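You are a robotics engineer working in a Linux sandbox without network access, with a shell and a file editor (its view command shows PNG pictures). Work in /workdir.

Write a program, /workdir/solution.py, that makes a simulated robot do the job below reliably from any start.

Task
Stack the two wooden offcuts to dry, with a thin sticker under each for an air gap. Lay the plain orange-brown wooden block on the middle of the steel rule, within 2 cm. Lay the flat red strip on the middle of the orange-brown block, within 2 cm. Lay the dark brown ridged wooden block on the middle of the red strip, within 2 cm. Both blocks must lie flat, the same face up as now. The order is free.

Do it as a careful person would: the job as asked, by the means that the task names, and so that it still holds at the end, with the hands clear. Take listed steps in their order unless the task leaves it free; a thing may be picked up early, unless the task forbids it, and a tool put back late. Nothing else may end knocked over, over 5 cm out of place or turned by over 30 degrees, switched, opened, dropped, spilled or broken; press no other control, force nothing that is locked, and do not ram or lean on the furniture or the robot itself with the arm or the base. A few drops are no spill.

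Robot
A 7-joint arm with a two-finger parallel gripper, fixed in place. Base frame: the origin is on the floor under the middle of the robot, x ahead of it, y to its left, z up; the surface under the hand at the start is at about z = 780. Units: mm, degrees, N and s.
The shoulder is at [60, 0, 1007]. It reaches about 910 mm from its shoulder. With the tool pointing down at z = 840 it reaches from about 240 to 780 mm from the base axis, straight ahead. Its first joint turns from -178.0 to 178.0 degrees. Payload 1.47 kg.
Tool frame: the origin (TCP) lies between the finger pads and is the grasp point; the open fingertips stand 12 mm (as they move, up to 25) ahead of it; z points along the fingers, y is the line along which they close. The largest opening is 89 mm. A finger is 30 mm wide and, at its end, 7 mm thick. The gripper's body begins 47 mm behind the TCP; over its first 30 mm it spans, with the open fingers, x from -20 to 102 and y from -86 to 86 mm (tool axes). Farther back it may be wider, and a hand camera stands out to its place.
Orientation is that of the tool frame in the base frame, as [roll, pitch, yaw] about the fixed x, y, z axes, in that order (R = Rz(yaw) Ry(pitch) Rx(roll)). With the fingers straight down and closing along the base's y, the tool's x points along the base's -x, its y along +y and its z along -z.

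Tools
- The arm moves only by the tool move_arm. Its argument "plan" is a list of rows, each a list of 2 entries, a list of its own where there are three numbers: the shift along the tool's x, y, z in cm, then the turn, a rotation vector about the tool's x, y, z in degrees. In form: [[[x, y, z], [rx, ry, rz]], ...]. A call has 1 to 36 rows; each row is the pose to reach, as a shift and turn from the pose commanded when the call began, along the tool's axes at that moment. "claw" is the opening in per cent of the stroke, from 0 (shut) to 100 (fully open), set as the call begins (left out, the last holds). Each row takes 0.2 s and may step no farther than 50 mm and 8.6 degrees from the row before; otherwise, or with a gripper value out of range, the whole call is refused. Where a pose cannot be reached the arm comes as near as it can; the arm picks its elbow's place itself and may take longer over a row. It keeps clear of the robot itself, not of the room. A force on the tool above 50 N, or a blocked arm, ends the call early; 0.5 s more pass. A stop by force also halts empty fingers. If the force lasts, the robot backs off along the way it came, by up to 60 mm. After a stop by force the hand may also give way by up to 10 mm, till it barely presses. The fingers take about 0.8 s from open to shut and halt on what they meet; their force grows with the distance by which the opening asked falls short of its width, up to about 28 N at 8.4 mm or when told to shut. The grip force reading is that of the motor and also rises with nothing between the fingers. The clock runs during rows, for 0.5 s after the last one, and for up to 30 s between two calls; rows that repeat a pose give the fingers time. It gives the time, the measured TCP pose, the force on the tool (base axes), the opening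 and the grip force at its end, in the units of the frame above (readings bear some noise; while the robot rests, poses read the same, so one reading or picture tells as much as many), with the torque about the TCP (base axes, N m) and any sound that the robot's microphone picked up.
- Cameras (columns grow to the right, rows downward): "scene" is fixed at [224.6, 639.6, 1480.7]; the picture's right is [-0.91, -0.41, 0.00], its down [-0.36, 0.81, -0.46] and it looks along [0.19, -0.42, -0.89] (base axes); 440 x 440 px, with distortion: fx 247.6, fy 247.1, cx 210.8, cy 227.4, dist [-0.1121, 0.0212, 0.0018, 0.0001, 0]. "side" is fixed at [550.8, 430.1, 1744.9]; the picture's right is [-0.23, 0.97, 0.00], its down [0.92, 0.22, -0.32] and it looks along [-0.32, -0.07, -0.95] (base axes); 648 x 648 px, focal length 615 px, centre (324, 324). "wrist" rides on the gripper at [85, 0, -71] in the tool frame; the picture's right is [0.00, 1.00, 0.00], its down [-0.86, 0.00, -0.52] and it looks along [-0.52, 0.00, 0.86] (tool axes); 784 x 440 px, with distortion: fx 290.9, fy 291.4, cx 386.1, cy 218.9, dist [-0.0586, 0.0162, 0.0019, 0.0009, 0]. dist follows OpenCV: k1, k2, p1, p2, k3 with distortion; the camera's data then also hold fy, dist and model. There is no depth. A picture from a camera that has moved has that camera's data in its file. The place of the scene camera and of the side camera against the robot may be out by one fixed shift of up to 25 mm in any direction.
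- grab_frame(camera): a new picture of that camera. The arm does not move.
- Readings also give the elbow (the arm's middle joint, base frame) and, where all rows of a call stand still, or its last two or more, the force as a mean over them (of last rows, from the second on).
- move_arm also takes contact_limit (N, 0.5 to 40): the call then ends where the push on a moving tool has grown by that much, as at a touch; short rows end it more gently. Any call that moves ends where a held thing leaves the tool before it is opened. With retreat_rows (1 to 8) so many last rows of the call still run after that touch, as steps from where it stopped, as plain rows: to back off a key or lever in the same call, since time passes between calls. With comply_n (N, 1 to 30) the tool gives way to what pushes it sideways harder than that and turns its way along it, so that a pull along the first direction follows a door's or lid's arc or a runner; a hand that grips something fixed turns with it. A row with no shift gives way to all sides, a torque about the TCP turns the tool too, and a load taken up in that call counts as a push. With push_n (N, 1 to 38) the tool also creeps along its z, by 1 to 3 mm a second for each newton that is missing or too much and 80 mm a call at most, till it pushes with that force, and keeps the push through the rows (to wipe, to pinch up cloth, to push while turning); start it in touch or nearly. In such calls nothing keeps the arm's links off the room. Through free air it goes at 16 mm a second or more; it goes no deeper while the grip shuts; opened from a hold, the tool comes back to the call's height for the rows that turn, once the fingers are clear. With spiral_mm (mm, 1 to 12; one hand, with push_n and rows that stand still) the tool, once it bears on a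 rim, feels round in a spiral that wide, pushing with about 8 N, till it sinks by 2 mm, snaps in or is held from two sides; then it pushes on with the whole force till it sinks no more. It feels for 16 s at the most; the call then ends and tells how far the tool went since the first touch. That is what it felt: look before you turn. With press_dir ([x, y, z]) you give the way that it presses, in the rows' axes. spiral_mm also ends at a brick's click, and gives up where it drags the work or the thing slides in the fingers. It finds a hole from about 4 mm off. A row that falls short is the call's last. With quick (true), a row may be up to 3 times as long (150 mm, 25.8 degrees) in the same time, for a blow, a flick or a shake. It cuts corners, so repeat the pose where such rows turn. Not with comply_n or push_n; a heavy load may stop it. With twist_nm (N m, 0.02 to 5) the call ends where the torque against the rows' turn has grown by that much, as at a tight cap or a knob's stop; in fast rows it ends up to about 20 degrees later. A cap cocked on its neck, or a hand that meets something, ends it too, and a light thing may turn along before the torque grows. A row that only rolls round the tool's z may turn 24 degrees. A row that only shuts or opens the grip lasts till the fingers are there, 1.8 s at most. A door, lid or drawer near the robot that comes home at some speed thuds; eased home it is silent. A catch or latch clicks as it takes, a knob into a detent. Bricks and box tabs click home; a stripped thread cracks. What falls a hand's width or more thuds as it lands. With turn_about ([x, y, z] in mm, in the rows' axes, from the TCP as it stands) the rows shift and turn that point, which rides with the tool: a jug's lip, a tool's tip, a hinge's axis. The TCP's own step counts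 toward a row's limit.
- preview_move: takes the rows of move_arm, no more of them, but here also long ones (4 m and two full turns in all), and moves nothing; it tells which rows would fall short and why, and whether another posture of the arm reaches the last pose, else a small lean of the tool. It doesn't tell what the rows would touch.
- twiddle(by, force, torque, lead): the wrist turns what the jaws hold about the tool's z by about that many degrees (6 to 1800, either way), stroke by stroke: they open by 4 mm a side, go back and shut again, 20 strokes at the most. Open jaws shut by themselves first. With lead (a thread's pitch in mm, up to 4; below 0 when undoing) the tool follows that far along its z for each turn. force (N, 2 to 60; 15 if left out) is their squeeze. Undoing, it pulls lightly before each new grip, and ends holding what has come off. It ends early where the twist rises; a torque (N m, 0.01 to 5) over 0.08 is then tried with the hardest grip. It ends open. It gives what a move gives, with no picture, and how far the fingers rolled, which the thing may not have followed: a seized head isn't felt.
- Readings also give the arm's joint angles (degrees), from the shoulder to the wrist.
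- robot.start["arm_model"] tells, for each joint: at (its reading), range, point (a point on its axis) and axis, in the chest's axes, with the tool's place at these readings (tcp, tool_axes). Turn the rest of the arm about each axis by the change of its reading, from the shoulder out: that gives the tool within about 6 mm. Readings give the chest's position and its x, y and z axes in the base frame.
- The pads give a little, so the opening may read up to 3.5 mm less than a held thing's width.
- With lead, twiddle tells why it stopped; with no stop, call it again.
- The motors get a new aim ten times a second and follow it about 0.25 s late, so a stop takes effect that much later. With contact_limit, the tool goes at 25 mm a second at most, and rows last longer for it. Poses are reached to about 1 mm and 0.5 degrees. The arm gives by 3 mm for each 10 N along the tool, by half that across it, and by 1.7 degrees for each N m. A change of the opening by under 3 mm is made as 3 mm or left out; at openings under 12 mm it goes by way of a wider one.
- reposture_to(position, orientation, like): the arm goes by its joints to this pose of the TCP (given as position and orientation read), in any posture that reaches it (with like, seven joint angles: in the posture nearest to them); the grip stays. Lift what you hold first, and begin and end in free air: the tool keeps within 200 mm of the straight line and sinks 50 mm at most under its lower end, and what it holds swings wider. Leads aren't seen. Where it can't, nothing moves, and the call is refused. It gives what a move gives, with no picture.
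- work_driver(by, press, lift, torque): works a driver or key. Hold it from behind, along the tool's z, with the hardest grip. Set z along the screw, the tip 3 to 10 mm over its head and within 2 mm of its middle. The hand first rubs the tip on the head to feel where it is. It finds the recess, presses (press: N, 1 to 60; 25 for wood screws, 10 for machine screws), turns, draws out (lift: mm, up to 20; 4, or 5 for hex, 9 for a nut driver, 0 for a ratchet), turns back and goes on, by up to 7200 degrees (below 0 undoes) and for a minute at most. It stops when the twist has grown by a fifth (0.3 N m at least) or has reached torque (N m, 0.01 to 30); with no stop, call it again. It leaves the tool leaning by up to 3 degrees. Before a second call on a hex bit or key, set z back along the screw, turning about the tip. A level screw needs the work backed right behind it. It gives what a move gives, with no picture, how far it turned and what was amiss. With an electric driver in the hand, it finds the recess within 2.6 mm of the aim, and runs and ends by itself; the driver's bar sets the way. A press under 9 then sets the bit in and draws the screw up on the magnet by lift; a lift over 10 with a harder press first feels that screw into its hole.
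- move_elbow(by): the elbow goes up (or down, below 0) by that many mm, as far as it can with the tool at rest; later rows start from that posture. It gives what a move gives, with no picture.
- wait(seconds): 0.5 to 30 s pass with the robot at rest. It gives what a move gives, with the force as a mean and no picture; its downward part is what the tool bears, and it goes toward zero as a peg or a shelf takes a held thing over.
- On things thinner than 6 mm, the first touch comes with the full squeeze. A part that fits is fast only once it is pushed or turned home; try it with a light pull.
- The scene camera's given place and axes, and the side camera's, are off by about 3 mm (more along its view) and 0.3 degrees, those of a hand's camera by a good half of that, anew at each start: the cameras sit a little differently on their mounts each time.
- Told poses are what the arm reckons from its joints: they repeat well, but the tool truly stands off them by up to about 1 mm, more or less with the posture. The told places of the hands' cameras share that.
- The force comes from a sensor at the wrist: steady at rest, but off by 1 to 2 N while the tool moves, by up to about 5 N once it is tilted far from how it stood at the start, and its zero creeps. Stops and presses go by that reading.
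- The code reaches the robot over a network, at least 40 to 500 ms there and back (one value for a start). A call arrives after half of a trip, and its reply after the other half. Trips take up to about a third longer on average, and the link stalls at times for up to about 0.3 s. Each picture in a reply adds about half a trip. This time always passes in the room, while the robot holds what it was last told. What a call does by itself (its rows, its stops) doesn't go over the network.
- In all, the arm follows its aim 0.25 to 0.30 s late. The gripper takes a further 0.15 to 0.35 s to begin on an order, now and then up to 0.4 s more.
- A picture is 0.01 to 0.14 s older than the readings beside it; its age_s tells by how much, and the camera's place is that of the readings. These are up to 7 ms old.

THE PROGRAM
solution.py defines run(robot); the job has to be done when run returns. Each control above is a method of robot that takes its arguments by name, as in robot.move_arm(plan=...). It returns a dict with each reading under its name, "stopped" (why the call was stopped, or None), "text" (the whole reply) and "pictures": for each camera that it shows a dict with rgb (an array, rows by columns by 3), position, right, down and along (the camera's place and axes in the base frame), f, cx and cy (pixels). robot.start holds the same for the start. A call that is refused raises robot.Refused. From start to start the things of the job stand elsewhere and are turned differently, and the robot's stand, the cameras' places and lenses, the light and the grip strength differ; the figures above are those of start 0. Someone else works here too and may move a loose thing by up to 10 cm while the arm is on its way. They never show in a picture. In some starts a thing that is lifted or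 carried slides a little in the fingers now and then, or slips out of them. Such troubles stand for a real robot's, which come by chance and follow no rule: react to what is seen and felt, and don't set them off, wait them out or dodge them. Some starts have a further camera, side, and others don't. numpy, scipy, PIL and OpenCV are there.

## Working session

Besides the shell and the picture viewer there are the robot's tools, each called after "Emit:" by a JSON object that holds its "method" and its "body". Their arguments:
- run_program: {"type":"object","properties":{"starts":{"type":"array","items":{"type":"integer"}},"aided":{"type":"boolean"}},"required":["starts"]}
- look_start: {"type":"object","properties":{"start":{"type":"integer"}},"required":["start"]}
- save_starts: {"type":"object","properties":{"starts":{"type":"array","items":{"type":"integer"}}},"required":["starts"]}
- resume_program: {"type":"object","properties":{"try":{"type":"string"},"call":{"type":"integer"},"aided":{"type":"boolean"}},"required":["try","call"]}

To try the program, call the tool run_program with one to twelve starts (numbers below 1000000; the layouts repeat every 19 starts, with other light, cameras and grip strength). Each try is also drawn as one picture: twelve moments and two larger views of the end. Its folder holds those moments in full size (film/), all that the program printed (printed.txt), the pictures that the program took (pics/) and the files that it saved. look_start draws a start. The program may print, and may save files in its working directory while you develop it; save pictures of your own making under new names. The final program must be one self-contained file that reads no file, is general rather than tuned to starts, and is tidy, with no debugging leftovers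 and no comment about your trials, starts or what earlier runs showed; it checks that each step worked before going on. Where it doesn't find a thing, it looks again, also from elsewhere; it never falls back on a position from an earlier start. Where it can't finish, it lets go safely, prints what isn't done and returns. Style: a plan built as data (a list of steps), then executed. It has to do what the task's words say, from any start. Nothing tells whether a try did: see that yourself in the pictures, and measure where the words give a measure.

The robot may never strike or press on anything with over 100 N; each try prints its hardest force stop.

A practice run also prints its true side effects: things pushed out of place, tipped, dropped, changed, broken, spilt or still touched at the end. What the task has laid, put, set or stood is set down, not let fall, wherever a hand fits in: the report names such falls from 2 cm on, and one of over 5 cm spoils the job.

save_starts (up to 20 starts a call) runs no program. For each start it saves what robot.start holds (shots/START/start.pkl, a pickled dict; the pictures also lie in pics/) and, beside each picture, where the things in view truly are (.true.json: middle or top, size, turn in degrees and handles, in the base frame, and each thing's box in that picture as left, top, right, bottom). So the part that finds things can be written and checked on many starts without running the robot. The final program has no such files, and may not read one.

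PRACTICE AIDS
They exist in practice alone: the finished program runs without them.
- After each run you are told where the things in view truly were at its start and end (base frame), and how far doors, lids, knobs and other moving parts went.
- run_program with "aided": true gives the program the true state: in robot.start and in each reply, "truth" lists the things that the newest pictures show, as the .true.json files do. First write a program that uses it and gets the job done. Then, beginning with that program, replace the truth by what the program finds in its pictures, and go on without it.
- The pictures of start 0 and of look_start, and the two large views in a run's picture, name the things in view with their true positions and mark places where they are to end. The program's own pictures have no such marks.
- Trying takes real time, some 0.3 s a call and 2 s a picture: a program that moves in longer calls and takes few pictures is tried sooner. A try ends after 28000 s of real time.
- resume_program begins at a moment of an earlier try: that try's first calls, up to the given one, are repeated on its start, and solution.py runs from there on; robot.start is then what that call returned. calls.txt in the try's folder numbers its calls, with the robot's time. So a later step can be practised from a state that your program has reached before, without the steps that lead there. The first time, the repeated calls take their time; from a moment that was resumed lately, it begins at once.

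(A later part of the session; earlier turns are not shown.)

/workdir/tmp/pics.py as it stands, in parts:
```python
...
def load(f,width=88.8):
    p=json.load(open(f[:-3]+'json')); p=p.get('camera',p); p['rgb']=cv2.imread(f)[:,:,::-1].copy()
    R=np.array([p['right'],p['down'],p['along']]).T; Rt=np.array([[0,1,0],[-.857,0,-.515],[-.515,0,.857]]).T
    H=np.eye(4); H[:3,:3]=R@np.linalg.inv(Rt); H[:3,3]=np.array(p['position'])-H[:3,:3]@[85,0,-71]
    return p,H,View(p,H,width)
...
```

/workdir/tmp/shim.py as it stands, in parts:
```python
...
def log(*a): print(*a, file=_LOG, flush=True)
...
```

View /workdir/tmp/a.png

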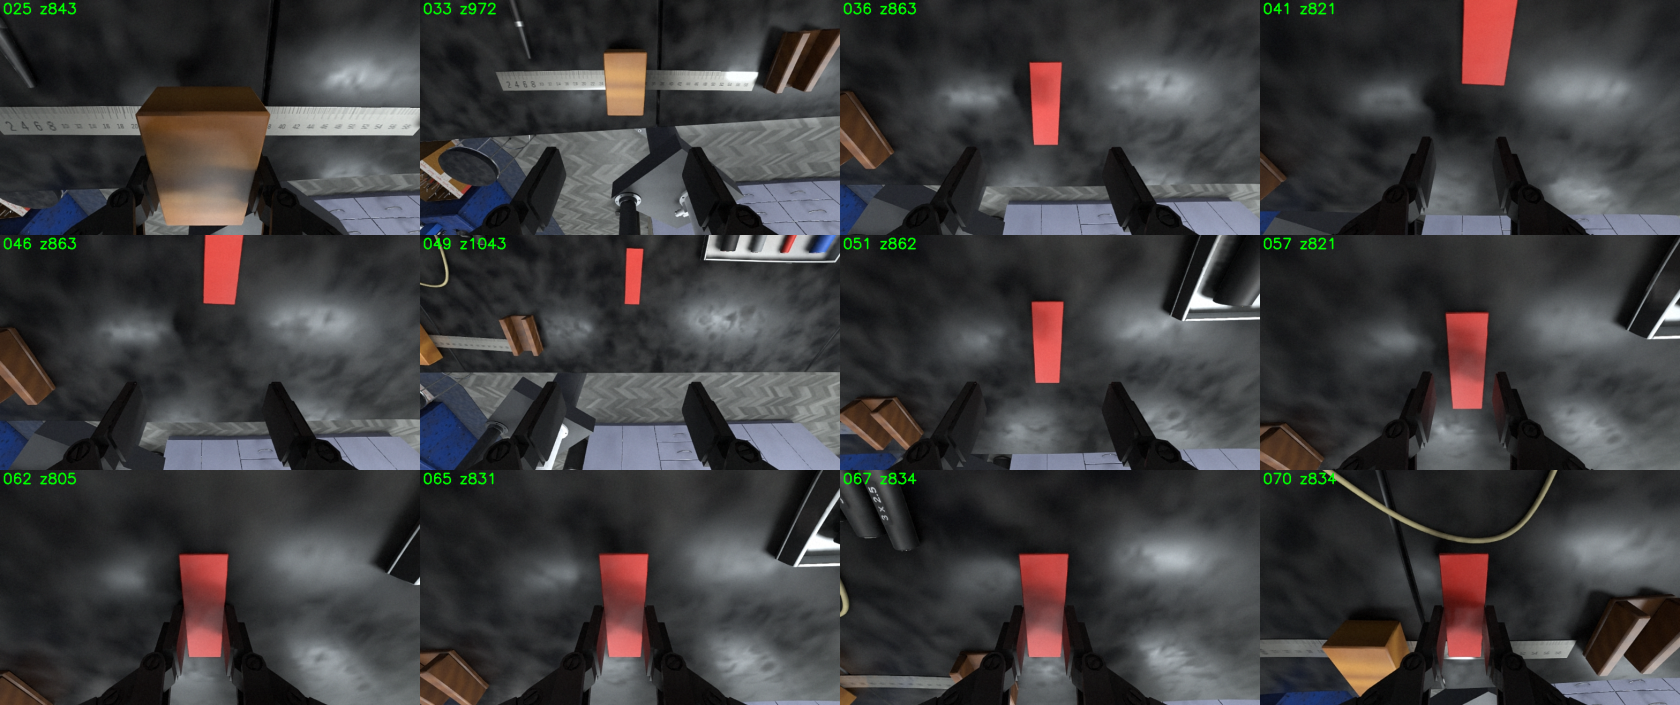

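Emit:
{"method": "run_program", "body": {"starts": [1048,1049,1050,1051,1052,1053,1054,1055,1056,1057,1058,1059]}}

```text
start 1048: the program ran to its end; ended at 146 s after 82 calls; force stops 0; side effects: none; picture: runs/029_start1048/film.png
truly, at the start (base frame, mm): wooden block middle [323.0, 506.0, 797.0], turned 45.0 degrees; steel rule middle [346.0, 308.0, 781.0], turned 145.0 degrees; insulation strip middle [681.0, 307.0, 781.0], turned 45.0 degrees; tag stand middle [399.0, 423.0, 795.0], turned 45.0 degrees; marker pen middle [301.0, 601.0, 785.0], turned 42.0 degrees; hand micrometer middle [116.0, 745.0, 788.0], turned 33.0 degrees
truly, at the end (base frame, mm): wooden block middle [345.0, 309.0, 799.0], turned -35.0 degrees; steel rule middle [346.0, 308.0, 781.0], turned 145.0 degrees; insulation strip middle [344.0, 309.0, 818.0], turned 55.0 degrees; tag stand middle [344.0, 308.0, 834.0], turned -35.0 degrees; marker pen middle [301.0, 601.0, 785.0], turned 42.0 degrees; charger lead middle [536.0, 614.0, 785.0]; black cable cutting middle [716.0, 433.0, 788.0], turned 38.0 degrees; black cable cutting middle [708.0, 456.0, 788.0], turned 38.0 degrees; black cable cutting middle [701.0, 479.0, 788.0], turned 38.0 degrees; black cable cutting middle [694.0, 503.0, 788.0], turned 38.0 degrees
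truly, parts that move: hand micrometer thimble turns from 0 (shut) to 360 (open) degrees: -0 at the start, -0 to -0 on the way, -0 at the end
Trying again: the orange-brown block was no longer where it had been.
The stack is built.

start 1049: the program ran to its end; ended at 175 s after 112 calls; force stops 0; side effects: none; picture: runs/029_start1049/film.png
truly, at the start (base frame, mm): wooden block middle [93.0, 564.0, 797.0], turned 45.0 degrees; steel rule middle [448.0, 288.0, 781.0], turned -49.0 degrees; insulation strip middle [662.0, 335.0, 781.0], turned 45.0 degrees; tag stand middle [532.0, 336.0, 795.0], turned 45.0 degrees; marker pen middle [266.0, 637.0, 785.0], turned 42.0 degrees; hand micrometer middle [80.0, 780.0, 788.0], turned 33.0 degrees; hand micrometer thimble middle [118.0, 830.0, 789.0], turned to -0.0 degrees (shut 0.0, open 360.0)
truly, at the end (base frame, mm): wooden block middle [447.0, 290.0, 799.0], turned -49.0 degrees; steel rule middle [448.0, 288.0, 781.0], turned -49.0 degrees; insulation strip middle [448.0, 291.0, 818.0], turned 41.0 degrees; tag stand middle [449.0, 288.0, 834.0], turned -49.0 degrees; black cable cutting middle [680.0, 469.0, 788.0], turned 38.0 degrees; black cable cutting middle [673.0, 491.0, 788.0], turned 38.0 degrees; black cable cutting middle [666.0, 515.0, 788.0], turned 38.0 degrees; black cable cutting middle [659.0, 538.0, 788.0], turned 38.0 degrees; charger lead middle [501.0, 649.0, 785.0]; marker pen middle [266.0, 637.0, 785.0], turned 42.0 degrees
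truly, parts that move: hand micrometer thimble turns from 0 (shut) to 360 (open) degrees: -0 at the start, -0 to -0 on the way, -0 at the end
Trying again: a move was stopped in row 9: the held thing left the tool.
The stack is built.

start 1050: the program ran to its end; ended at 125 s after 70 calls; force stops 0; side effects: none; picture: runs/029_start1050/film.png
truly, at the start (base frame, mm): wooden block middle [265.0, 538.0, 797.0], turned 45.0 degrees; steel rule middle [352.0, 352.0, 781.0], turned -47.0 degrees; insulation strip middle [580.0, 212.0, 781.0], turned 45.0 degrees; tag stand middle [486.0, 339.0, 795.0], turned 45.0 degrees; marker pen middle [301.0, 672.0, 785.0], turned 42.0 degrees; charger lead middle [536.0, 685.0, 785.0]
truly, at the end (base frame, mm): wooden block middle [352.0, 353.0, 799.0], turned -47.0 degrees; steel rule middle [352.0, 352.0, 781.0], turned -47.0 degrees; insulation strip middle [354.0, 353.0, 818.0], turned 43.0 degrees; tag stand middle [354.0, 354.0, 834.0], turned 133.0 degrees; marker pen middle [301.0, 672.0, 785.0], turned 42.0 degrees; charger lead middle [536.0, 685.0, 785.0]; black cable cutting middle [716.0, 504.0, 788.0], turned 38.0 degrees; black cable cutting middle [708.0, 527.0, 788.0], turned 38.0 degrees; black cable cutting middle [701.0, 550.0, 788.0], turned 38.0 degrees; black cable cutting middle [694.0, 574.0, 788.0], turned 38.0 degrees
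truly, parts that move: hand micrometer thimble turns from 0 (shut) to 360 (open) degrees: -0 at the start, -0 to -0 on the way, -0 at the end; register cupboard right door turns from 0 (shut) to 105 (open) degrees: 0 at the start, 0 to 0 on the way, 0 at the end; stationery cupboard left door turns from 0 (shut) to 105 (open) degrees: 0 at the start, 0 to 0 on the way, 0 at the end
The stack is built.

start 1051: the program ran to its end; ended at 192 s after 110 calls; force stops 0; side effects: none; picture: runs/029_start1051/film.png
truly, at the start (base frame, mm): wooden block middle [406.0, 451.0, 797.0], turned 0.0 degrees; steel rule middle [471.0, 114.0, 781.0], turned -94.0 degrees; insulation strip middle [450.0, -443.0, 781.0], turned 0.0 degrees; tag stand middle [597.0, -149.0, 795.0], turned 0.0 degrees; cable piece middle [710.0, -570.0, 795.0], turned 0.0 degrees
truly, at the end (base frame, mm): wooden block middle [470.0, 116.0, 799.0], turned -94.0 degrees; steel rule middle [471.0, 114.0, 781.0], turned -94.0 degrees; insulation strip middle [471.0, 117.0, 818.0], turned -4.0 degrees; tag stand middle [470.0, 119.0, 834.0], turned 86.0 degrees; marker pen middle [588.0, 262.0, 785.0], turned -3.0 degrees; charger lead middle [763.0, 105.0, 785.0]; black cable cutting middle [796.0, -85.0, 788.0], turned -7.0 degrees; black cable cutting middle [785.0, -107.0, 788.0], turned -7.0 degrees; black cable cutting middle [773.0, -128.0, 788.0], turned -7.0 degrees; hand micrometer middle [558.0, 495.0, 788.0], turned -12.0 degrees; bent wire middle [877.0, 49.0, 795.0], turned 0.0 degrees; black cable cutting middle [762.0, -149.0, 788.0], turned -7.0 degrees
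truly, parts that move: hand micrometer thimble turns from 0 (shut) to 360 (open) degrees: -0 at the start, -0 to -0 on the way, -0 at the end; water bath thermostat dial turns from 0 (shut) to 180 (open) degrees: -0 at the start, -0 to -0 on the way, -0 at the end; register cupboard left door turns from 0 (shut) to 105 (open) degrees: 0 at the start, 0 to 0 on the way, 0 at the end; register cupboard right door turns from 0 (shut) to 105 (open) degrees: 0 at the start, 0 to 0 on the way, 0 at the end; stationery cupboard right door turns from 0 (shut) to 105 (open) degrees: 0 at the start, 0 to 0 on the way, 0 at the end
Trying again: the arm fell short of a pose.
Trying again: the arm fell short of a pose.
Trying again: the arm fell short of a pose.
Trying again: the arm fell short of a pose.
Trying again: the arm fell short of a pose.
The stack is built.

start 1052: the program ran to its end; ended at 190 s after 129 calls; force stops 0; side effects: none; picture: runs/029_start1052/film.png
truly, at the start (base frame, mm): wooden block middle [33.0, 597.0, 797.0], turned 45.0 degrees; steel rule middle [252.0, 484.0, 781.0], turned -49.0 degrees; insulation strip middle [638.0, 423.0, 781.0], turned 45.0 degrees; tag stand middle [510.0, 363.0, 795.0], turned 45.0 degrees; marker pen middle [230.0, 672.0, 785.0], turned 42.0 degrees; hand micrometer middle [45.0, 815.0, 788.0], turned 33.0 degrees
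truly, at the end (base frame, mm): wooden block middle [247.0, 479.0, 799.0], turned -40.0 degrees; steel rule middle [252.0, 484.0, 781.0], turned -49.0 degrees; insulation strip middle [246.0, 481.0, 818.0], turned 41.0 degrees; tag stand middle [244.0, 483.0, 834.0], turned 131.0 degrees; marker pen middle [230.0, 672.0, 785.0], turned 42.0 degrees; charger lead middle [465.0, 685.0, 785.0]; black cable cutting middle [623.0, 574.0, 788.0], turned 38.0 degrees; black cable cutting middle [630.0, 550.0, 788.0], turned 38.0 degrees; hand micrometer middle [45.0, 815.0, 788.0], turned 33.0 degrees; black cable cutting middle [637.0, 527.0, 788.0], turned 38.0 degrees; bent wire middle [585.0, 726.0, 795.0], turned 45.0 degrees; black cable cutting middle [643.0, 507.0, 788.0], turned 36.0 degrees
truly, parts that move: hand micrometer thimble turns from 0 (shut) to 360 (open) degrees: -0 at the start, -0 to -0 on the way, -0 at the end
Trying again: a move was stopped in row 5: the held thing left the tool.
Trying again: the fingers missed the red strip.
The stack is built.

start 1053: the program ran to its end; ended at 223 s after 133 calls; force stops 0; side effects: none; picture: runs/029_start1053/film.png
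truly, at the start (base frame, mm): wooden block middle [122.0, 627.0, 797.0], turned 45.0 degrees; steel rule middle [278.0, 356.0, 781.0], turned 134.0 degrees; insulation strip middle [620.0, 12.0, 781.0], turned 45.0 degrees; tag stand middle [529.0, 312.0, 795.0], turned 45.0 degrees; marker pen middle [231.0, 601.0, 785.0], turned 42.0 degrees
truly, at the end (base frame, mm): wooden block middle [278.0, 357.0, 799.0], turned -45.0 degrees; steel rule middle [278.0, 356.0, 781.0], turned 134.0 degrees; insulation strip middle [279.0, 356.0, 818.0], turned 44.0 degrees; tag stand middle [279.0, 353.0, 834.0], turned -46.0 degrees; marker pen middle [231.0, 601.0, 785.0], turned 42.0 degrees; charger lead middle [465.0, 614.0, 785.0]; black cable cutting middle [637.0, 456.0, 788.0], turned 38.0 degrees; black cable cutting middle [630.0, 479.0, 788.0], turned 38.0 degrees; black cable cutting middle [645.0, 433.0, 788.0], turned 38.0 degrees; black cable cutting middle [623.0, 503.0, 788.0], turned 38.0 degrees; bent wire middle [585.0, 655.0, 795.0], turned 45.0 degrees
truly, parts that move: hand micrometer thimble turns from 0 (shut) to 360 (open) degrees: -0 at the start, -0 to -0 on the way, -0 at the end
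Trying again: a move was stopped in row 3: the held thing left the tool.
Trying again: a move was stopped in row 20: the held thing left the tool.
Trying again: a move was stopped in row 5: the held thing left the tool.
Trying again: there was no room for the fingers beside the red strip.
Trying again: a move was stopped in row 2: the held thing left the tool.
The stack is built.

start 1054: the program ran to its end; ended at 62 s after 32 calls; force stops 0; side effects: none; picture: runs/029_start1054/film.png
truly, at the start (base frame, mm): wooden block middle [76.0, 542.0, 797.0], turned 45.0 degrees; steel rule middle [333.0, 263.0, 781.0], turned 148.0 degrees; insulation strip middle [547.0, 68.0, 781.0], turned 45.0 degrees; tag stand middle [527.0, 320.0, 795.0], turned 45.0 degrees
truly, at the end (base frame, mm): wooden block middle [76.0, 542.0, 797.0], turned 45.0 degrees; steel rule middle [333.0, 263.0, 781.0], turned 148.0 degrees; insulation strip middle [547.0, 68.0, 781.0], turned 45.0 degrees; tag stand middle [527.0, 320.0, 795.0], turned 45.0 degrees; marker pen middle [231.0, 601.0, 785.0], turned 42.0 degrees; charger lead middle [465.0, 614.0, 785.0]; hand micrometer middle [45.0, 745.0, 788.0], turned 33.0 degrees; hand micrometer thimble middle [83.0, 795.0, 789.0], turned to -0.0 degrees (shut 0.0, open 360.0)
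truly, parts that move: hand micrometer thimble turns from 0 (shut) to 360 (open) degrees: -0 at the start, -0 to -0 on the way, -0 at the end
Trying again: the arm fell short of a pose.
Trying again: the arm fell short of a pose.
Trying again: the arm fell short of a pose.
Trying again: the arm fell short of a pose.
Trying again: the arm fell short of a pose.
Trying again: the arm fell short of a pose.
Trying again: the arm fell short of a pose.
Trying again: the arm fell short of a pose.
Trying again: the arm fell short of a pose.
Trying again: the arm fell short of a pose.
Trying again: the arm fell short of a pose.
Trying again: the arm fell short of a pose.
Trying again: the arm fell short of a pose.
Trying again: the arm fell short of a pose.
Trying again: the arm fell short of a pose.
Trying again: the arm fell short of a pose.
Trying again: the arm fell short of a pose.
Trying again: the arm fell short of a pose.
Trying again: the arm fell short of a pose.
Trying again: the arm fell short of a pose.
Stopped: the orange-brown block would not come to lie on the steel rule. Not done: lay the orange-brown block on the steel rule; lay the red strip on the orange-brown block; lay the dark ridged block on the red strip; check the stack.

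start 1055: the program ran to its end; ended at 204 s after 120 calls; force stops 0; side effects: none; picture: runs/029_start1055/film.png
truly, at the start (base frame, mm): wooden block middle [239.0, 659.0, 797.0], turned 45.0 degrees; steel rule middle [376.0, 312.0, 781.0], turned 136.0 degrees; insulation strip middle [625.0, 48.0, 781.0], turned 45.0 degrees; tag stand middle [552.0, 297.0, 795.0], turned 45.0 degrees
truly, at the end (base frame, mm): wooden block middle [377.0, 311.0, 799.0], turned -44.0 degrees; steel rule middle [376.0, 312.0, 781.0], turned 136.0 degrees; insulation strip middle [379.0, 311.0, 818.0], turned 46.0 degrees; tag stand middle [380.0, 308.0, 834.0], turned -44.0 degrees; marker pen middle [301.0, 601.0, 785.0], turned 42.0 degrees; charger lead middle [536.0, 614.0, 785.0]; black cable cutting middle [716.0, 433.0, 788.0], turned 38.0 degrees; black cable cutting middle [708.0, 456.0, 788.0], turned 38.0 degrees; black cable cutting middle [701.0, 479.0, 788.0], turned 38.0 degrees; black cable cutting middle [694.0, 503.0, 788.0], turned 38.0 degrees
truly, parts that move: hand micrometer thimble turns from 0 (shut) to 360 (open) degrees: -0 at the start, -0 to -0 on the way, -0 at the end; register cupboard right door turns from 0 (shut) to 105 (open) degrees: 0 at the start, 0 to 0 on the way, 0 at the end; stationery cupboard left door turns from 0 (shut) to 105 (open) degrees: 0 at the start, 0 to 0 on the way, 0 at the end
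Trying again: a move was stopped in row 7: the held thing left the tool.
Trying again: a move was stopped in row 4: the held thing left the tool.
Trying again: a move was stopped in row 9: the held thing left the tool.
The stack is built.

start 1056: the program ran to its end; ended at 181 s after 106 calls; force stops 0; side effects: none; picture: runs/029_start1056/film.png
truly, at the start (base frame, mm): wooden block middle [219.0, 621.0, 797.0], turned 45.0 degrees; steel rule middle [354.0, 358.0, 781.0], turned -39.0 degrees; insulation strip middle [525.0, 138.0, 781.0], turned 45.0 degrees; tag stand middle [447.0, 387.0, 795.0], turned 45.0 degrees; marker pen middle [301.0, 601.0, 785.0], turned 42.0 degrees; charger lead middle [536.0, 614.0, 785.0]; black cable cutting middle [708.0, 456.0, 788.0], turned 38.0 degrees; black cable cutting middle [716.0, 433.0, 788.0], turned 38.0 degrees; black cable cutting middle [701.0, 479.0, 788.0], turned 38.0 degrees; black cable cutting middle [694.0, 503.0, 788.0], turned 38.0 degrees; bent wire middle [656.0, 655.0, 795.0], turned 45.0 degrees
truly, at the end (base frame, mm): wooden block middle [353.0, 358.0, 799.0], turned -39.0 degrees; steel rule middle [354.0, 358.0, 781.0], turned -39.0 degrees; insulation strip middle [354.0, 359.0, 818.0], turned 50.0 degrees; tag stand middle [355.0, 360.0, 834.0], turned -40.0 degrees; marker pen middle [301.0, 601.0, 785.0], turned 42.0 degrees; charger lead middle [536.0, 614.0, 785.0]; black cable cutting middle [708.0, 456.0, 788.0], turned 38.0 degrees; black cable cutting middle [701.0, 479.0, 788.0], turned 38.0 degrees; black cable cutting middle [716.0, 433.0, 788.0], turned 38.0 degrees; black cable cutting middle [694.0, 503.0, 788.0], turned 38.0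 degrees; bent wire middle [656.0, 655.0, 795.0], turned 45.0 degrees
truly, parts that move: hand micrometer thimble turns from 0 (shut) to 360 (open) degrees: -0 at the start, -0 to -0 on the way, -0 at the end; register cupboard right door turns from 0 (shut) to 105 (open) degrees: 0 at the start, 0 to 0 on the way, 0 at the end
Trying again: the orange-brown block was no longer where it had been.
The stack is built.

start 1057: the program ran to its end; ended at 147 s after 76 calls; force stops 0; side effects: none; picture: runs/029_start1057/film.png
truly, at the start (base frame, mm): wooden block middle [78.0, 558.0, 797.0], turned 45.0 degrees; steel rule middle [288.0, 448.0, 781.0], turned -49.0 degrees; insulation strip middle [557.0, 124.0, 781.0], turned 45.0 degrees; tag stand middle [511.0, 366.0, 795.0], turned 45.0 degrees; marker pen middle [266.0, 637.0, 785.0], turned 42.0 degrees; hand micrometer middle [80.0, 780.0, 788.0], turned 33.0 degrees; hand micrometer thimble middle [118.0, 830.0, 789.0], turned to -0.0 degrees (shut 0.0, open 360.0)
truly, at the end (base frame, mm): wooden block middle [286.0, 450.0, 799.0], turned -49.0 degrees; steel rule middle [288.0, 448.0, 781.0], turned -49.0 degrees; insulation strip middle [288.0, 453.0, 818.0], turned 41.0 degrees; tag stand middle [284.0, 455.0, 834.0], turned 130.0 degrees; marker pen middle [266.0, 637.0, 785.0], turned 42.0 degrees; charger lead middle [500.0, 649.0, 785.0]; black cable cutting middle [659.0, 538.0, 788.0], turned 38.0 degrees; black cable cutting middle [665.0, 515.0, 788.0], turned 38.0 degrees; hand micrometer middle [80.0, 780.0, 788.0], turned 33.0 degrees; black cable cutting middle [673.0, 492.0, 788.0], turned 38.0 degrees; bent wire middle [620.0, 690.0, 795.0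], turned 45.0 degrees; black cable cutting middle [680.0, 469.0, 788.0], turned 38.0 degrees
truly, parts that move: hand micrometer thimble turns from 0 (shut) to 360 (open) degrees: -0 at the start, -0 to -0 on the way, -0 at the end
The stack is built.

start 1058: the program ran to its end; ended at 150 s after 80 calls; force stops 0; side effects: none; picture: runs/029_start1058/film.png
truly, at the start (base frame, mm): wooden block middle [137.0, 676.0, 797.0], turned 45.0 degrees; steel rule middle [342.0, 310.0, 781.0], turned -42.0 degrees; insulation strip middle [607.0, 177.0, 781.0], turned 45.0 degrees; tag stand middle [520.0, 375.0, 795.0], turned 45.0 degrees; marker pen middle [266.0, 637.0, 785.0], turned 42.0 degrees; hand micrometer middle [80.0, 780.0, 788.0], turned 33.0 degrees; hand micrometer thimble middle [118.0, 830.0, 789.0], turned to -0.0 degrees (shut 0.0, open 360.0)
truly, at the end (base frame, mm): wooden block middle [342.0, 311.0, 799.0], turned -42.0 degrees; steel rule middle [342.0, 310.0, 781.0], turned -42.0 degrees; insulation strip middle [343.0, 311.0, 818.0], turned 48.0 degrees; tag stand middle [343.0, 314.0, 834.0], turned -43.0 degrees; marker pen middle [266.0, 637.0, 785.0], turned 42.0 degrees; black cable cutting middle [680.0, 469.0, 788.0], turned 38.0 degrees; charger lead middle [500.0, 649.0, 785.0]; black cable cutting middle [673.0, 492.0, 788.0], turned 38.0 degrees; black cable cutting middle [665.0, 515.0, 788.0], turned 38.0 degrees; black cable cutting middle [659.0, 538.0, 788.0], turned 38.0 degrees
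truly, parts that move: hand micrometer thimble turns from 0 (shut) to 360 (open) degrees: -0 at the start, -0 to -0 on the way, -0 at the end; water bath thermostat dial turns from 0 (shut) to 180 (open) degrees: -0 at the start, -0 to -0 on the way, -0 at the end; water bath power switch turns from 0 (shut) to 50 (open) degrees: -0 at the start, -0 to -0 on the way, -0 at the end; stationery cupboard left door turns from 0 (shut) to 105 (open) degrees: 0 at the start, 0 to 0 on the way, 0 at the end
Trying again: the red strip was no longer where it had been.
The stack is built.

start 1059: the program ran to its end; ended at 133 s after 77 calls; force stops 0; side effects: none; picture: runs/029_start1059/film.png
truly, at the start (base frame, mm): wooden block middle [44.0, 666.0, 797.0], turned 45.0 degrees; steel rule middle [323.0, 484.0, 781.0], turned -49.0 degrees; insulation strip middle [684.0, 173.0, 781.0], turned 45.0 degrees; tag stand middle [522.0, 303.0, 795.0], turned 45.0 degrees; marker pen middle [301.0, 672.0, 785.0], turned 42.0 degrees
truly, at the end (base frame, mm): wooden block middle [322.0, 486.0, 799.0], turned -49.0 degrees; steel rule middle [323.0, 484.0, 781.0], turned -49.0 degrees; insulation strip middle [323.0, 486.0, 818.0], turned 40.0 degrees; tag stand middle [322.0, 486.0, 834.0], turned 130.0 degrees; marker pen middle [301.0, 672.0, 785.0], turned 42.0 degrees; charger lead middle [536.0, 685.0, 785.0]; black cable cutting middle [694.0, 574.0, 788.0], turned 38.0 degrees; black cable cutting middle [701.0, 550.0, 788.0], turned 38.0 degrees; black cable cutting middle [708.0, 527.0, 788.0], turned 38.0 degrees; hand micrometer middle [116.0, 815.0, 788.0], turned 33.0 degrees; bent wire middle [656.0, 725.0, 795.0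], turned 45.0 degrees; black cable cutting middle [716.0, 504.0, 788.0], turned 38.0 degrees
truly, parts that move: hand micrometer thimble turns from 0 (shut) to 360 (open) degrees: -0 at the start, -0 to -0 on the way, -0 at the end; water bath thermostat dial turns from 0 (shut) to 180 (open) degrees: -0 at the start, -0 to -0 on the way, -0 at the end; water bath power switch turns from 0 (shut) to 50 (open) degrees: -0 at the start, -0 to -0 on the way, -0 at the end
Trying again: the orange-brown block was no longer where it had been.
The stack is built.
```

View /workdir/runs/029_start1054/film.png

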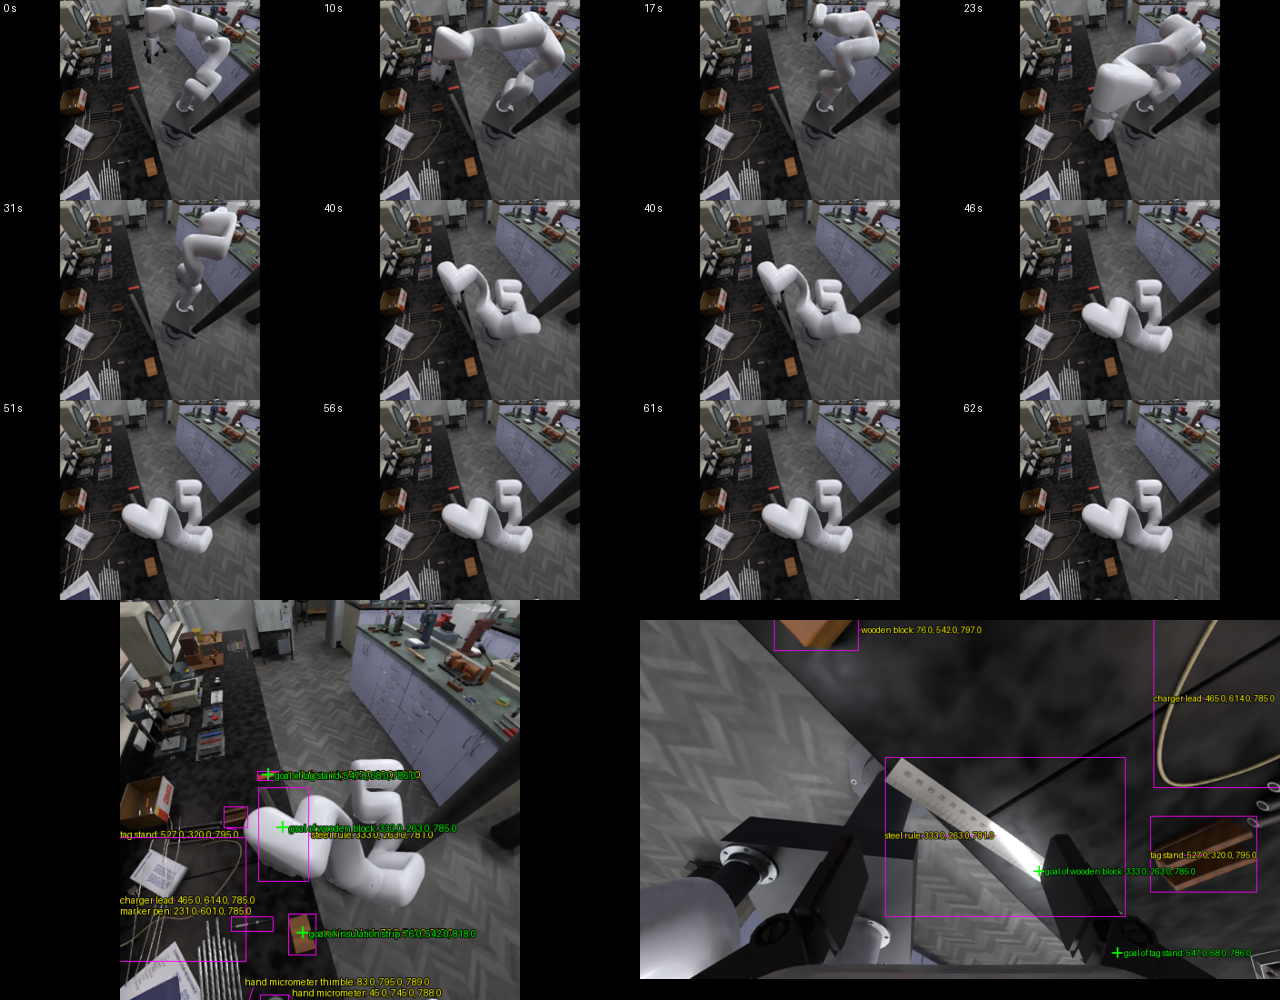

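```bash
cd /workdir && cat runs/029_start1054/calls.txt; ls runs/029_start1054/pics; cat runs/029_start1054/pics/000_wrist.json; echo; cat runs/029_start1051/calls.txt | tr '\n' ';'; cat tmp/shim.py; cat tmp/build.sh; ls tmp
```

```text
1 3.9 s reposture_to
2 4.0 s grab_frame
3 10.3 s reposture_to
4 10.3 s grab_frame
5 16.8 s reposture_to
6 16.9 s grab_frame
7 23.2 s reposture_to
8 23.3 s grab_frame
9 31.1 s reposture_to
10 31.1 s grab_frame
11 39.7 s move_arm
12 39.8 s grab_frame
13 42.5 s move_arm
14 43.5 s move_arm
15 44.5 s move_arm
16 45.5 s move_arm
17 46.6 s move_arm
18 47.6 s move_arm
19 48.6 s move_arm
20 49.7 s move_arm
21 50.9 s move_arm
22 51.9 s move_arm
23 52.9 s move_arm
24 54.0 s move_arm
25 55.0 s move_arm
26 56.0 s move_arm
27 57.0 s move_arm
28 58.1 s move_arm
29 59.1 s move_arm
30 60.1 s move_arm
31 61.1 s move_arm
32 62.2 s move_arm
000_scene.json
000_scene.png
000_side.json
000_side.png
000_wrist.json
000_wrist.png
002_wrist.json
002_wrist.png
005_wrist.json
005_wrist.png
008_wrist.json
008_wrist.png
011_wrist.json
011_wrist.png
014_wrist.json
014_wrist.png
017_wrist.json
017_wrist.png
{"position": [300.5, -32.5, 1164.3], "right": [0.0015, 1.0, 0.0002], "down": [0.8557, -0.0014, 0.5175], "along": [0.5175, -0.0006, -0.8557], "f": 290.9, "cx": 386.1, "cy": 218.9, "fy": 291.4, "dist": [-0.0586, 0.0162, 0.0019, 0.0009, 0], "model": "radial", "age_s": 0.04}
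1 3.7 s reposture_to;2 3.9 s grab_frame;3 11.5 s reposture_to;4 11.7 s grab_frame;5 19.2 s reposture_to;6 19.3 s grab_frame;7 22.8 s reposture_to;8 23.0 s grab_frame;9 28.6 s reposture_to;10 28.7 s grab_frame;11 34.5 s move_arm;12 35.4 s move_arm;13 35.5 s grab_frame;14 40.0 s move_arm;15 40.2 s grab_frame;16 42.0 s move_arm;17 43.5 s move_arm;18 43.6 s grab_frame;19 45.0 s move_arm;20 49.2 s move_arm;21 51.3 s move_arm;22 51.4 s grab_frame;23 54.0 s move_arm;24 54.2 s grab_frame;25 59.9 s move_arm;26 60.0 s grab_frame;27 64.1 s move_arm;28 65.6 s move_arm;29 67.1 s move_arm;30 68.4 s move_arm;31 70.3 s move_arm;32 70.5 s grab_frame;33 75.3 s move_arm;34 75.5 s grab_frame;35 77.8 s move_arm;36 79.1 s move_arm;37 80.2 s move_arm;38 81.7 s move_arm;39 82.8 s move_arm;40 82.9 s grab_frame;41 85.1 s move_arm;42 86.2 s move_arm;43 87.8 s move_arm;44 89.3 s move_arm;45 89.5 s grab_frame;46 91.6 s move_arm;47 93.2 s move_arm;48 94.1 s move_arm;49 95.2 s move_arm;50 96.9 s move_arm;51 98.0 s move_arm;52 98.2 s grab_frame;53 100.3 s move_arm;54 101.3 s move_arm;55 102.8 s move_arm;56 104.3 s move_arm;57 104.5 s grab_frame;58 106.4 s move_arm;59 107.9 s move_arm;60 111.2 s move_arm;61 111.3 s grab_frame;62 112.9 s move_arm;63 113.8 s move_arm;64 115.0 s move_arm;65 117.3 s move_arm;66 119.2 s move_arm;67 119.4 s grab_frame;68 121.5 s move_arm;69 123.2 s move_arm;70 126.5 s move_arm;71 126.6 s grab_frame;72 128.0 s move_arm;73 131.0 s move_arm;74 132.5 s move_arm;75 132.6 s grab_frame;76 135.6 s move_arm;77 135.8 s grab_frame;78 141.1 s move_arm;79 141.3 s grab_frame;80 143.4 s move_arm;81 143.6 s grab_frame;82 146.6 s move_arm;83 147.9 s move_arm;84 149.2 s move_arm;85 150.9 s move_arm;86 152.8 s move_arm;87 153.0 s grab_frame;88 156.2 s move_arm;89 156.4 s grab_frame;90 158.0 s move_arm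;91 159.5 s move_arm;92 159.7 s grab_frame;93 161.1 s move_arm;94 165.3 s move_arm;95 167.2 s move_arm;96 167.4 s grab_frame;97 169.3 s move_arm;98 169.4 s grab_frame;99 174.6 s move_arm;100 174.7 s grab_frame;101 177.4 s move_arm;102 177.6 s grab_frame;103 181.2 s move_arm;104 182.5 s move_arm;105 184.0 s move_arm;106 185.3 s move_arm;107 189.2 s move_arm;108 189.3 s grab_frame;109 191.2 s move_arm;110 191.4 s grab_frame;

# ================= development shim
import pickle, traceback, time
_LOG = open('log.txt', 'w')
def log(*a): print(*a, file=_LOG, flush=True)
def ps(p): return '%s h%.1f t%.1f' % (p[:3, 3].round(1).tolist(), heading_of(p), tilt_of(p))
_NM = {'wooden block': BLOCK, 'tag stand': RIDGED, 'insulation strip': STRIP, 'steel rule': RULE}
class Spy:
    def __init__(s, r): s.r = r; s.start = s.last = r.start; s.Refused = r.Refused; s.n = 0; s.truth = {}
    def __getattr__(s, name):
        def call(**k):
            rep = getattr(s.r, name)(**k)
            for t in rep.get('truth', []):
                if t['name'] in _NM:
                    o = s.truth.get(t['name'])
                    if o is None or np.abs(np.array(o['centre']) - t['centre']).max() > 1 or o['yaw'] != t['yaw']: log('      truth', t['name'], t['centre'], t['yaw'], t['tilt'])
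                    s.truth[t['name']] = t
            if name == 'grab_frame':
                log('   snap', s.n)
                pickle.dump(dict(tag='x', pic=rep['pictures']['wrist'], truth=dict(s.truth), position=s.last['position'], orientation=s.last['orientation'], width=s.last['width']), open('g%03d.pkl' % s.n, 'wb')); s.n += 1
            else:
                s.last = rep
                log('   ', rep['t'], name[:4], len(k.get('plan', [])), {a: round(b, 1) for a, b in k.items() if a in ('claw', 'contact_limit', 'push_n')}, rep['position'], np.round(rep['orientation']).astype(int).tolist(), 'w', rep['width'], 'Fz', rep['wrist_force'][2], (rep['stopped'] or '')[:50], 'SHORT' if 'out of reach' in rep['text'] else '')
            return rep
        return call
def _wrap(cls, name, show):
    f = getattr(cls, name)
    def g(self, *a, **k):
        if not show: log(name, *[getattr(x, 'name', getattr(getattr(x, 'thing', 0), 'name', x)) for x in (a[0] if a and isinstance(a[0], list) else a)])
        t = time.process_time()
        try: r = f(self, *a, **k)
        except Exception as e:
            if not show: log('!!', name, repr(e))
            raise
        if show: log('  ', name, show(self, a, r), '(%.1fs)' % (time.process_time() - t))
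        return r
    setattr(cls, name, g)
for _n in 'survey locate inspect pick carry set_down let_go slide_free lay set_aside check_stack'.split(): _wrap(Job, _n, None)
_wrap(Bench, 'see', lambda s, a, r: a[1].name + (' %s sup %.2f sh %.2f %s' % (ps(s.poses[a[1]]), r.support, r.shown, r.whole) if r else ' NONE'))
_wrap(Bench, 'choose_grasp', lambda s, a, r: '%s open %s room %.1f' % (ps(r.hand), r.opening, r.room))
_wrap(Bench, 'plan_route', lambda s, a, r: ' '.join('%d,%d,%d' % tuple(carried(np.linalg.inv(s.rule_frame()), p[:3, 3])) for p in r[::2]))
_wrap(Job, 'see_held', lambda s, a, r: 'NONE' if r is None else ps(r) + ' -> ' + ps(s.bias @ r))
_run = run
def run(robot):
    try: (globals().get('test') or _run)(Spy(robot))
    except Exception: log(traceback.format_exc()); print(traceback.format_exc()[-600:])
cd /workdir; cat src/a_head.py src/b_vision.py src/c_arm.py src/d_bench.py src/e_job.py "$@" > solution.py; python -c "import ast;ast.parse(open('solution.py').read())"; wc -l solution.py
a.png
a1020.png
aided.py
build.sh
col.py
d025.py
d027.py
d1014.py
d1020.py
d1020b.py
d1020c.py
data.py
dbg.py
dbg2.py
dbg3.py
dbg4.py
e0.txt
e1.txt
e2.txt
ev.py
ev2.py
ev3.py
ev4.out
ev4.py
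ev5.py
ev6.py
ev7.out
ev7.py
ev_before.txt
kin.py
lay.py
m_scene0.png
m_scene1.png
m_side0.png
m_side1.png
m_wrist.png
mont.py
pics.py
res.py
routes.py
scen.py
sh.sh
shim.py
slides.py
solution_017.py
solution_019.py
solution_023.py
solution_028.py
t_clutter.py
t_drop.py
t_drop2.py
t_drop3.py
t_dropfn.py
t_res.py
tilt.py
```

View /workdir/runs/029_start1051/film.png

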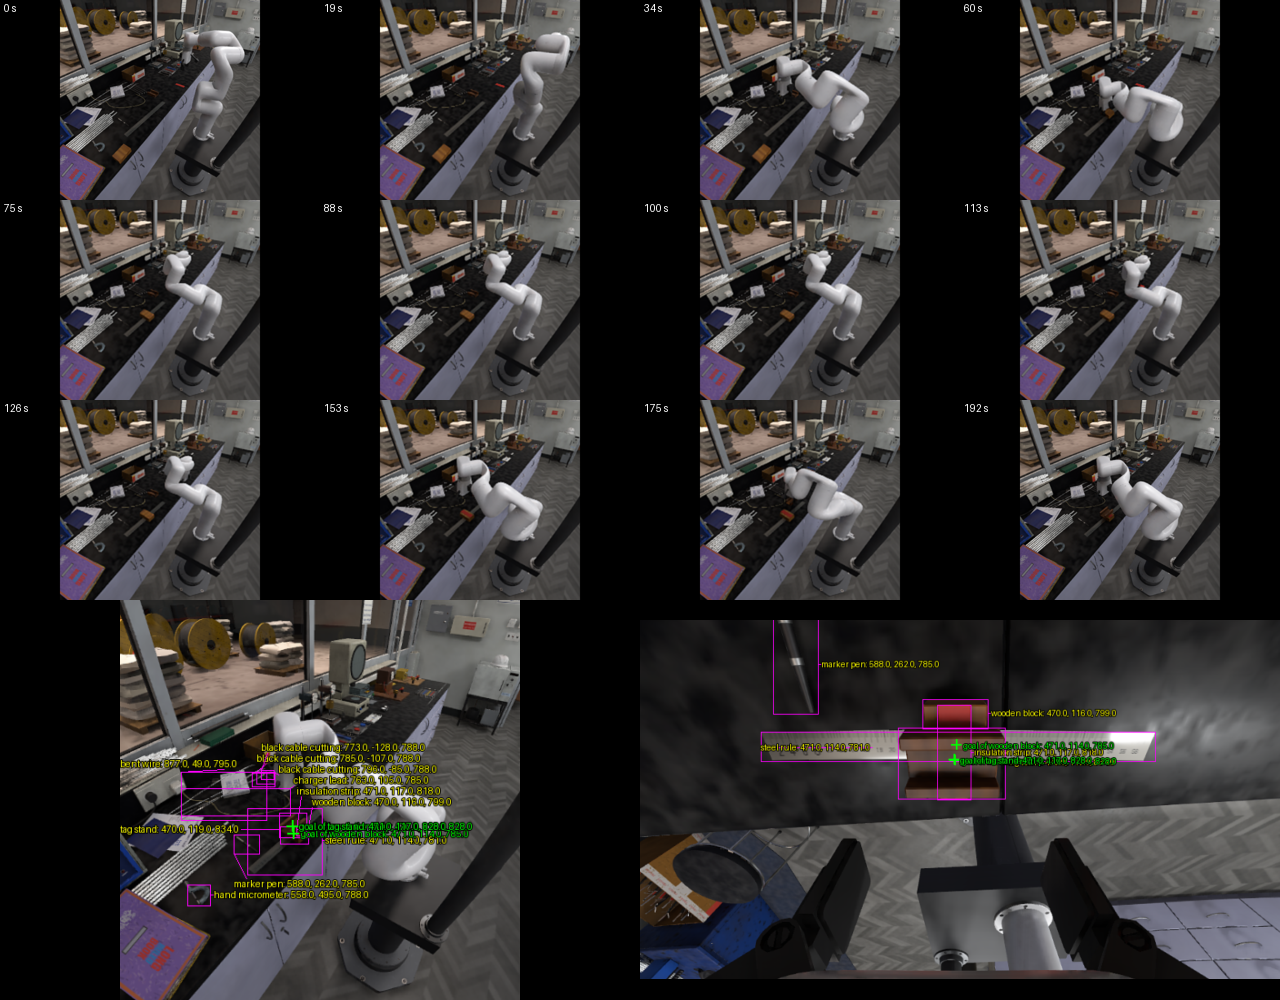

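```bash
cd /workdir && cat tmp/kin.py; python - <<'E'
import pickle,glob
f=sorted(glob.glob('shots/*/start.pkl'))[0]
s=pickle.load(open(f,'rb'))
print(f, s.keys()); print(s['arm_model'])
E
```

```text
import numpy as np,pickle
from scipy.spatial.transform import Rotation as Rot
class Kin:
    def __init__(s,start):
        m=start['arm_model']; s.at=np.array(m['at']); s.rng=np.array(m['range'])
        C=np.array(start['chest axes']).T; c=np.array(start['chest position'])
        s.pt=np.array(m['point'])@C.T+c; s.ax=np.array(m['axis'])@C.T; s.ax/=np.linalg.norm(s.ax,axis=1)[:,None]
        s.tcp=C@m['tcp']+c; s.R=C@np.array(m['tool_axes']).T
    def fk(s,q):
        R=np.eye(3);t=np.zeros(3);P=[];A=[]
        for i in range(7):
            P.append(R@s.pt[i]+t);A.append(R@s.ax[i])
            r=Rot.from_rotvec(s.ax[i]*(q[i]-s.at[i]),degrees=True).as_matrix()
            t=t+R@(s.pt[i]-r@s.pt[i]);R=R@r
        return R@s.tcp+t,R@s.R,np.array(P),np.array(A)
if __name__=='__main__':
    np.set_printoptions(precision=2,suppress=True)
    for i in range(19):
        s=pickle.load(open(f'shots/{i}/start.pkl','rb'));print(i,s['joint angles'],s['position'],s['elbow'])
    k=Kin(s)
    for q in ([0]*7,[0,30,0,90,0,60,0],[45,30,0,90,0,60,30]):
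        print(q,*k.fk(q),sep='\n')
shots/0/start.pkl dict_keys(['stopped', 'text', 't', 'position', 'orientation', 'wrist_force', 'wrist_torque', 'width', 'finger_force', 'joint angles', 'elbow', 'chest position', 'chest axes', 'pictures', 'arm_model'])
{'at': [95.04, -39.74, -63.86, 124.14, -35.86, 78.57, -134.19], 'range': [[-175.0, 175.0], [-116.0, 118.0], [-175.0, 175.0], [-3.0, 181.0], [-175.0, 175.0], [-95.0, 178.0], [-175.0, 175.0]], 'point': [[60.0, 0.0, 0.0], [60.0, 0.0, 0.0], [76.4, -186.6, 225.3], [121.8, -164.7, 240.1], [397.3, 53.0, 233.7], [397.3, 53.0, 233.7], [450.3, 107.3, 136.7]], 'axis': [[0.0, 0.0, 1.0], [-0.9961, -0.0878, 0.0], [0.0561, -0.6368, 0.769], [-0.4995, 0.649, 0.5739], [0.684, 0.702, -0.1985], [-0.7163, 0.6978, -0.0003], [0.0, -0.0005, -1.0]], 'slides': [False, False, False, False, False, False, False], 'tcp': [450.3, 107.3, -13.1], 'tool_axes': [[-1.0, 0.0011, 0.0], [0.0011, 1.0, -0.0005], [0.0, -0.0005, -1.0]]}
```

```bash
cd /workdir && python - <<'E'
s=open('tmp/shim.py').read()
s=s.replace("""'SHORT' if 'out of reach' in rep['text'] else '')""","""'q', np.round(rep['joint angles']).astype(int).tolist(), 'e', round(rep['elbow'][2]), 'SHORT' if 'out of reach' in rep['text'] else '')
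                if 'short' in rep['text'] or 'out of reach' in rep['text']: log('      TEXT', rep['text'][:500].replace('\\n', ' | '))""")
open('tmp/shim.py','w').write(s)
E
sh tmp/build.sh tmp/shim.py
```

```text
1239 solution.py
```

Emit:
{"method": "run_program", "body": {"starts": [1054,1051], "aided": true}}

```text
start 1054: the program ran to its end; ended at 62 s after 32 calls; force stops 0; side effects: none; picture: runs/030_start1054/film.png
truly, at the start (base frame, mm): wooden block middle [76.0, 542.0, 797.0], turned 45.0 degrees; steel rule middle [333.0, 263.0, 781.0], turned 148.0 degrees; insulation strip middle [547.0, 68.0, 781.0], turned 45.0 degrees; tag stand middle [527.0, 320.0, 795.0], turned 45.0 degrees
truly, at the end (base frame, mm): wooden block middle [76.0, 542.0, 797.0], turned 45.0 degrees; steel rule middle [333.0, 263.0, 781.0], turned 148.0 degrees; insulation strip middle [547.0, 68.0, 781.0], turned 45.0 degrees; tag stand middle [527.0, 320.0, 795.0], turned 45.0 degrees; marker pen middle [231.0, 601.0, 785.0], turned 42.0 degrees; charger lead middle [465.0, 614.0, 785.0]; hand micrometer middle [45.0, 745.0, 788.0], turned 33.0 degrees; hand micrometer thimble middle [83.0, 795.0, 789.0], turned to -0.0 degrees (shut 0.0, open 360.0)
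truly, parts that move: hand micrometer thimble turns from 0 (shut) to 360 (open) degrees: -0 at the start, -0 to -0 on the way, -0 at the end
Trying again: the arm fell short of a pose.
Trying again: the arm fell short of a pose.
Trying again: the arm fell short of a pose.
Trying again: the arm fell short of a pose.
Trying again: a move was stopped in row 2: the arm was blocked (arm near the robot's body).
Trying again: the arm fell short of a pose.
Trying again: the arm fell short of a pose.
Trying again: the arm fell short of a pose.
Trying again: the arm fell short of a pose.
Trying again: the arm fell short of a pose.
Trying again: the arm fell short of a pose.
Trying again: the arm fell short of a pose.
Trying again: the arm fell short of a pose.
Trying again: the arm fell short of a pose.
Trying again: the arm fell short of a pose.
Trying again: the arm fell short of a pose.
Trying again: the arm fell short of a pose.
Trying again: the arm fell short of a pose.
Trying again: the arm fell short of a pose.
Trying again: the arm fell short of a pose.
Stopped: the orange-brown block would not come to lie on the steel rule. Not done: lay the orange-brown block on the steel rule; lay the red strip on the orange-brown block; lay the dark ridged block on the red strip; check the stack.

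start 1051: the program ran to its end; ended at 154 s after 84 calls; force stops 0; side effects: none; picture: runs/030_start1051/film.png
truly, at the start (base frame, mm): wooden block middle [406.0, 451.0, 797.0], turned 0.0 degrees; steel rule middle [471.0, 114.0, 781.0], turned -94.0 degrees; insulation strip middle [450.0, -443.0, 781.0], turned 0.0 degrees; tag stand middle [597.0, -149.0, 795.0], turned 0.0 degrees; cable piece middle [710.0, -570.0, 795.0], turned 0.0 degrees
truly, at the end (base frame, mm): wooden block middle [472.0, 115.0, 799.0], turned -94.0 degrees; steel rule middle [471.0, 114.0, 781.0], turned -94.0 degrees; insulation strip middle [471.0, 115.0, 818.0], turned -4.0 degrees; tag stand middle [470.0, 116.0, 834.0], turned 86.0 degrees; marker pen middle [588.0, 262.0, 785.0], turned -3.0 degrees; charger lead middle [763.0, 105.0, 785.0]; black cable cutting middle [796.0, -85.0, 788.0], turned -7.0 degrees; black cable cutting middle [785.0, -107.0, 788.0], turned -7.0 degrees; black cable cutting middle [773.0, -128.0, 788.0], turned -7.0 degrees; hand micrometer middle [558.0, 495.0, 788.0], turned -12.0 degrees; bent wire middle [877.0, 49.0, 795.0], turned 0.0 degrees; black cable cutting middle [762.0, -149.0, 788.0], turned -7.0 degrees
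truly, parts that move: hand micrometer thimble turns from 0 (shut) to 360 (open) degrees: -0 at the start, -0 to -0 on the way, -0 at the end; water bath thermostat dial turns from 0 (shut) to 180 (open) degrees: -0 at the start, -0 to -0 on the way, -0 at the end; water bath power switch turns from 0 (shut) to 50 (open) degrees: -0 at the start, -0 to -0 on the way, -0 at the end; register cupboard right door turns from 0 (shut) to 105 (open) degrees: 0 at the start, 0 to 0 on the way, 0 at the end; stationery cupboard right door turns from 0 (shut) to 105 (open) degrees: 0 at the start, 0 to 0 on the way, 0 at the end
Trying again: the orange-brown block was no longer where it had been.
The stack is built.
```

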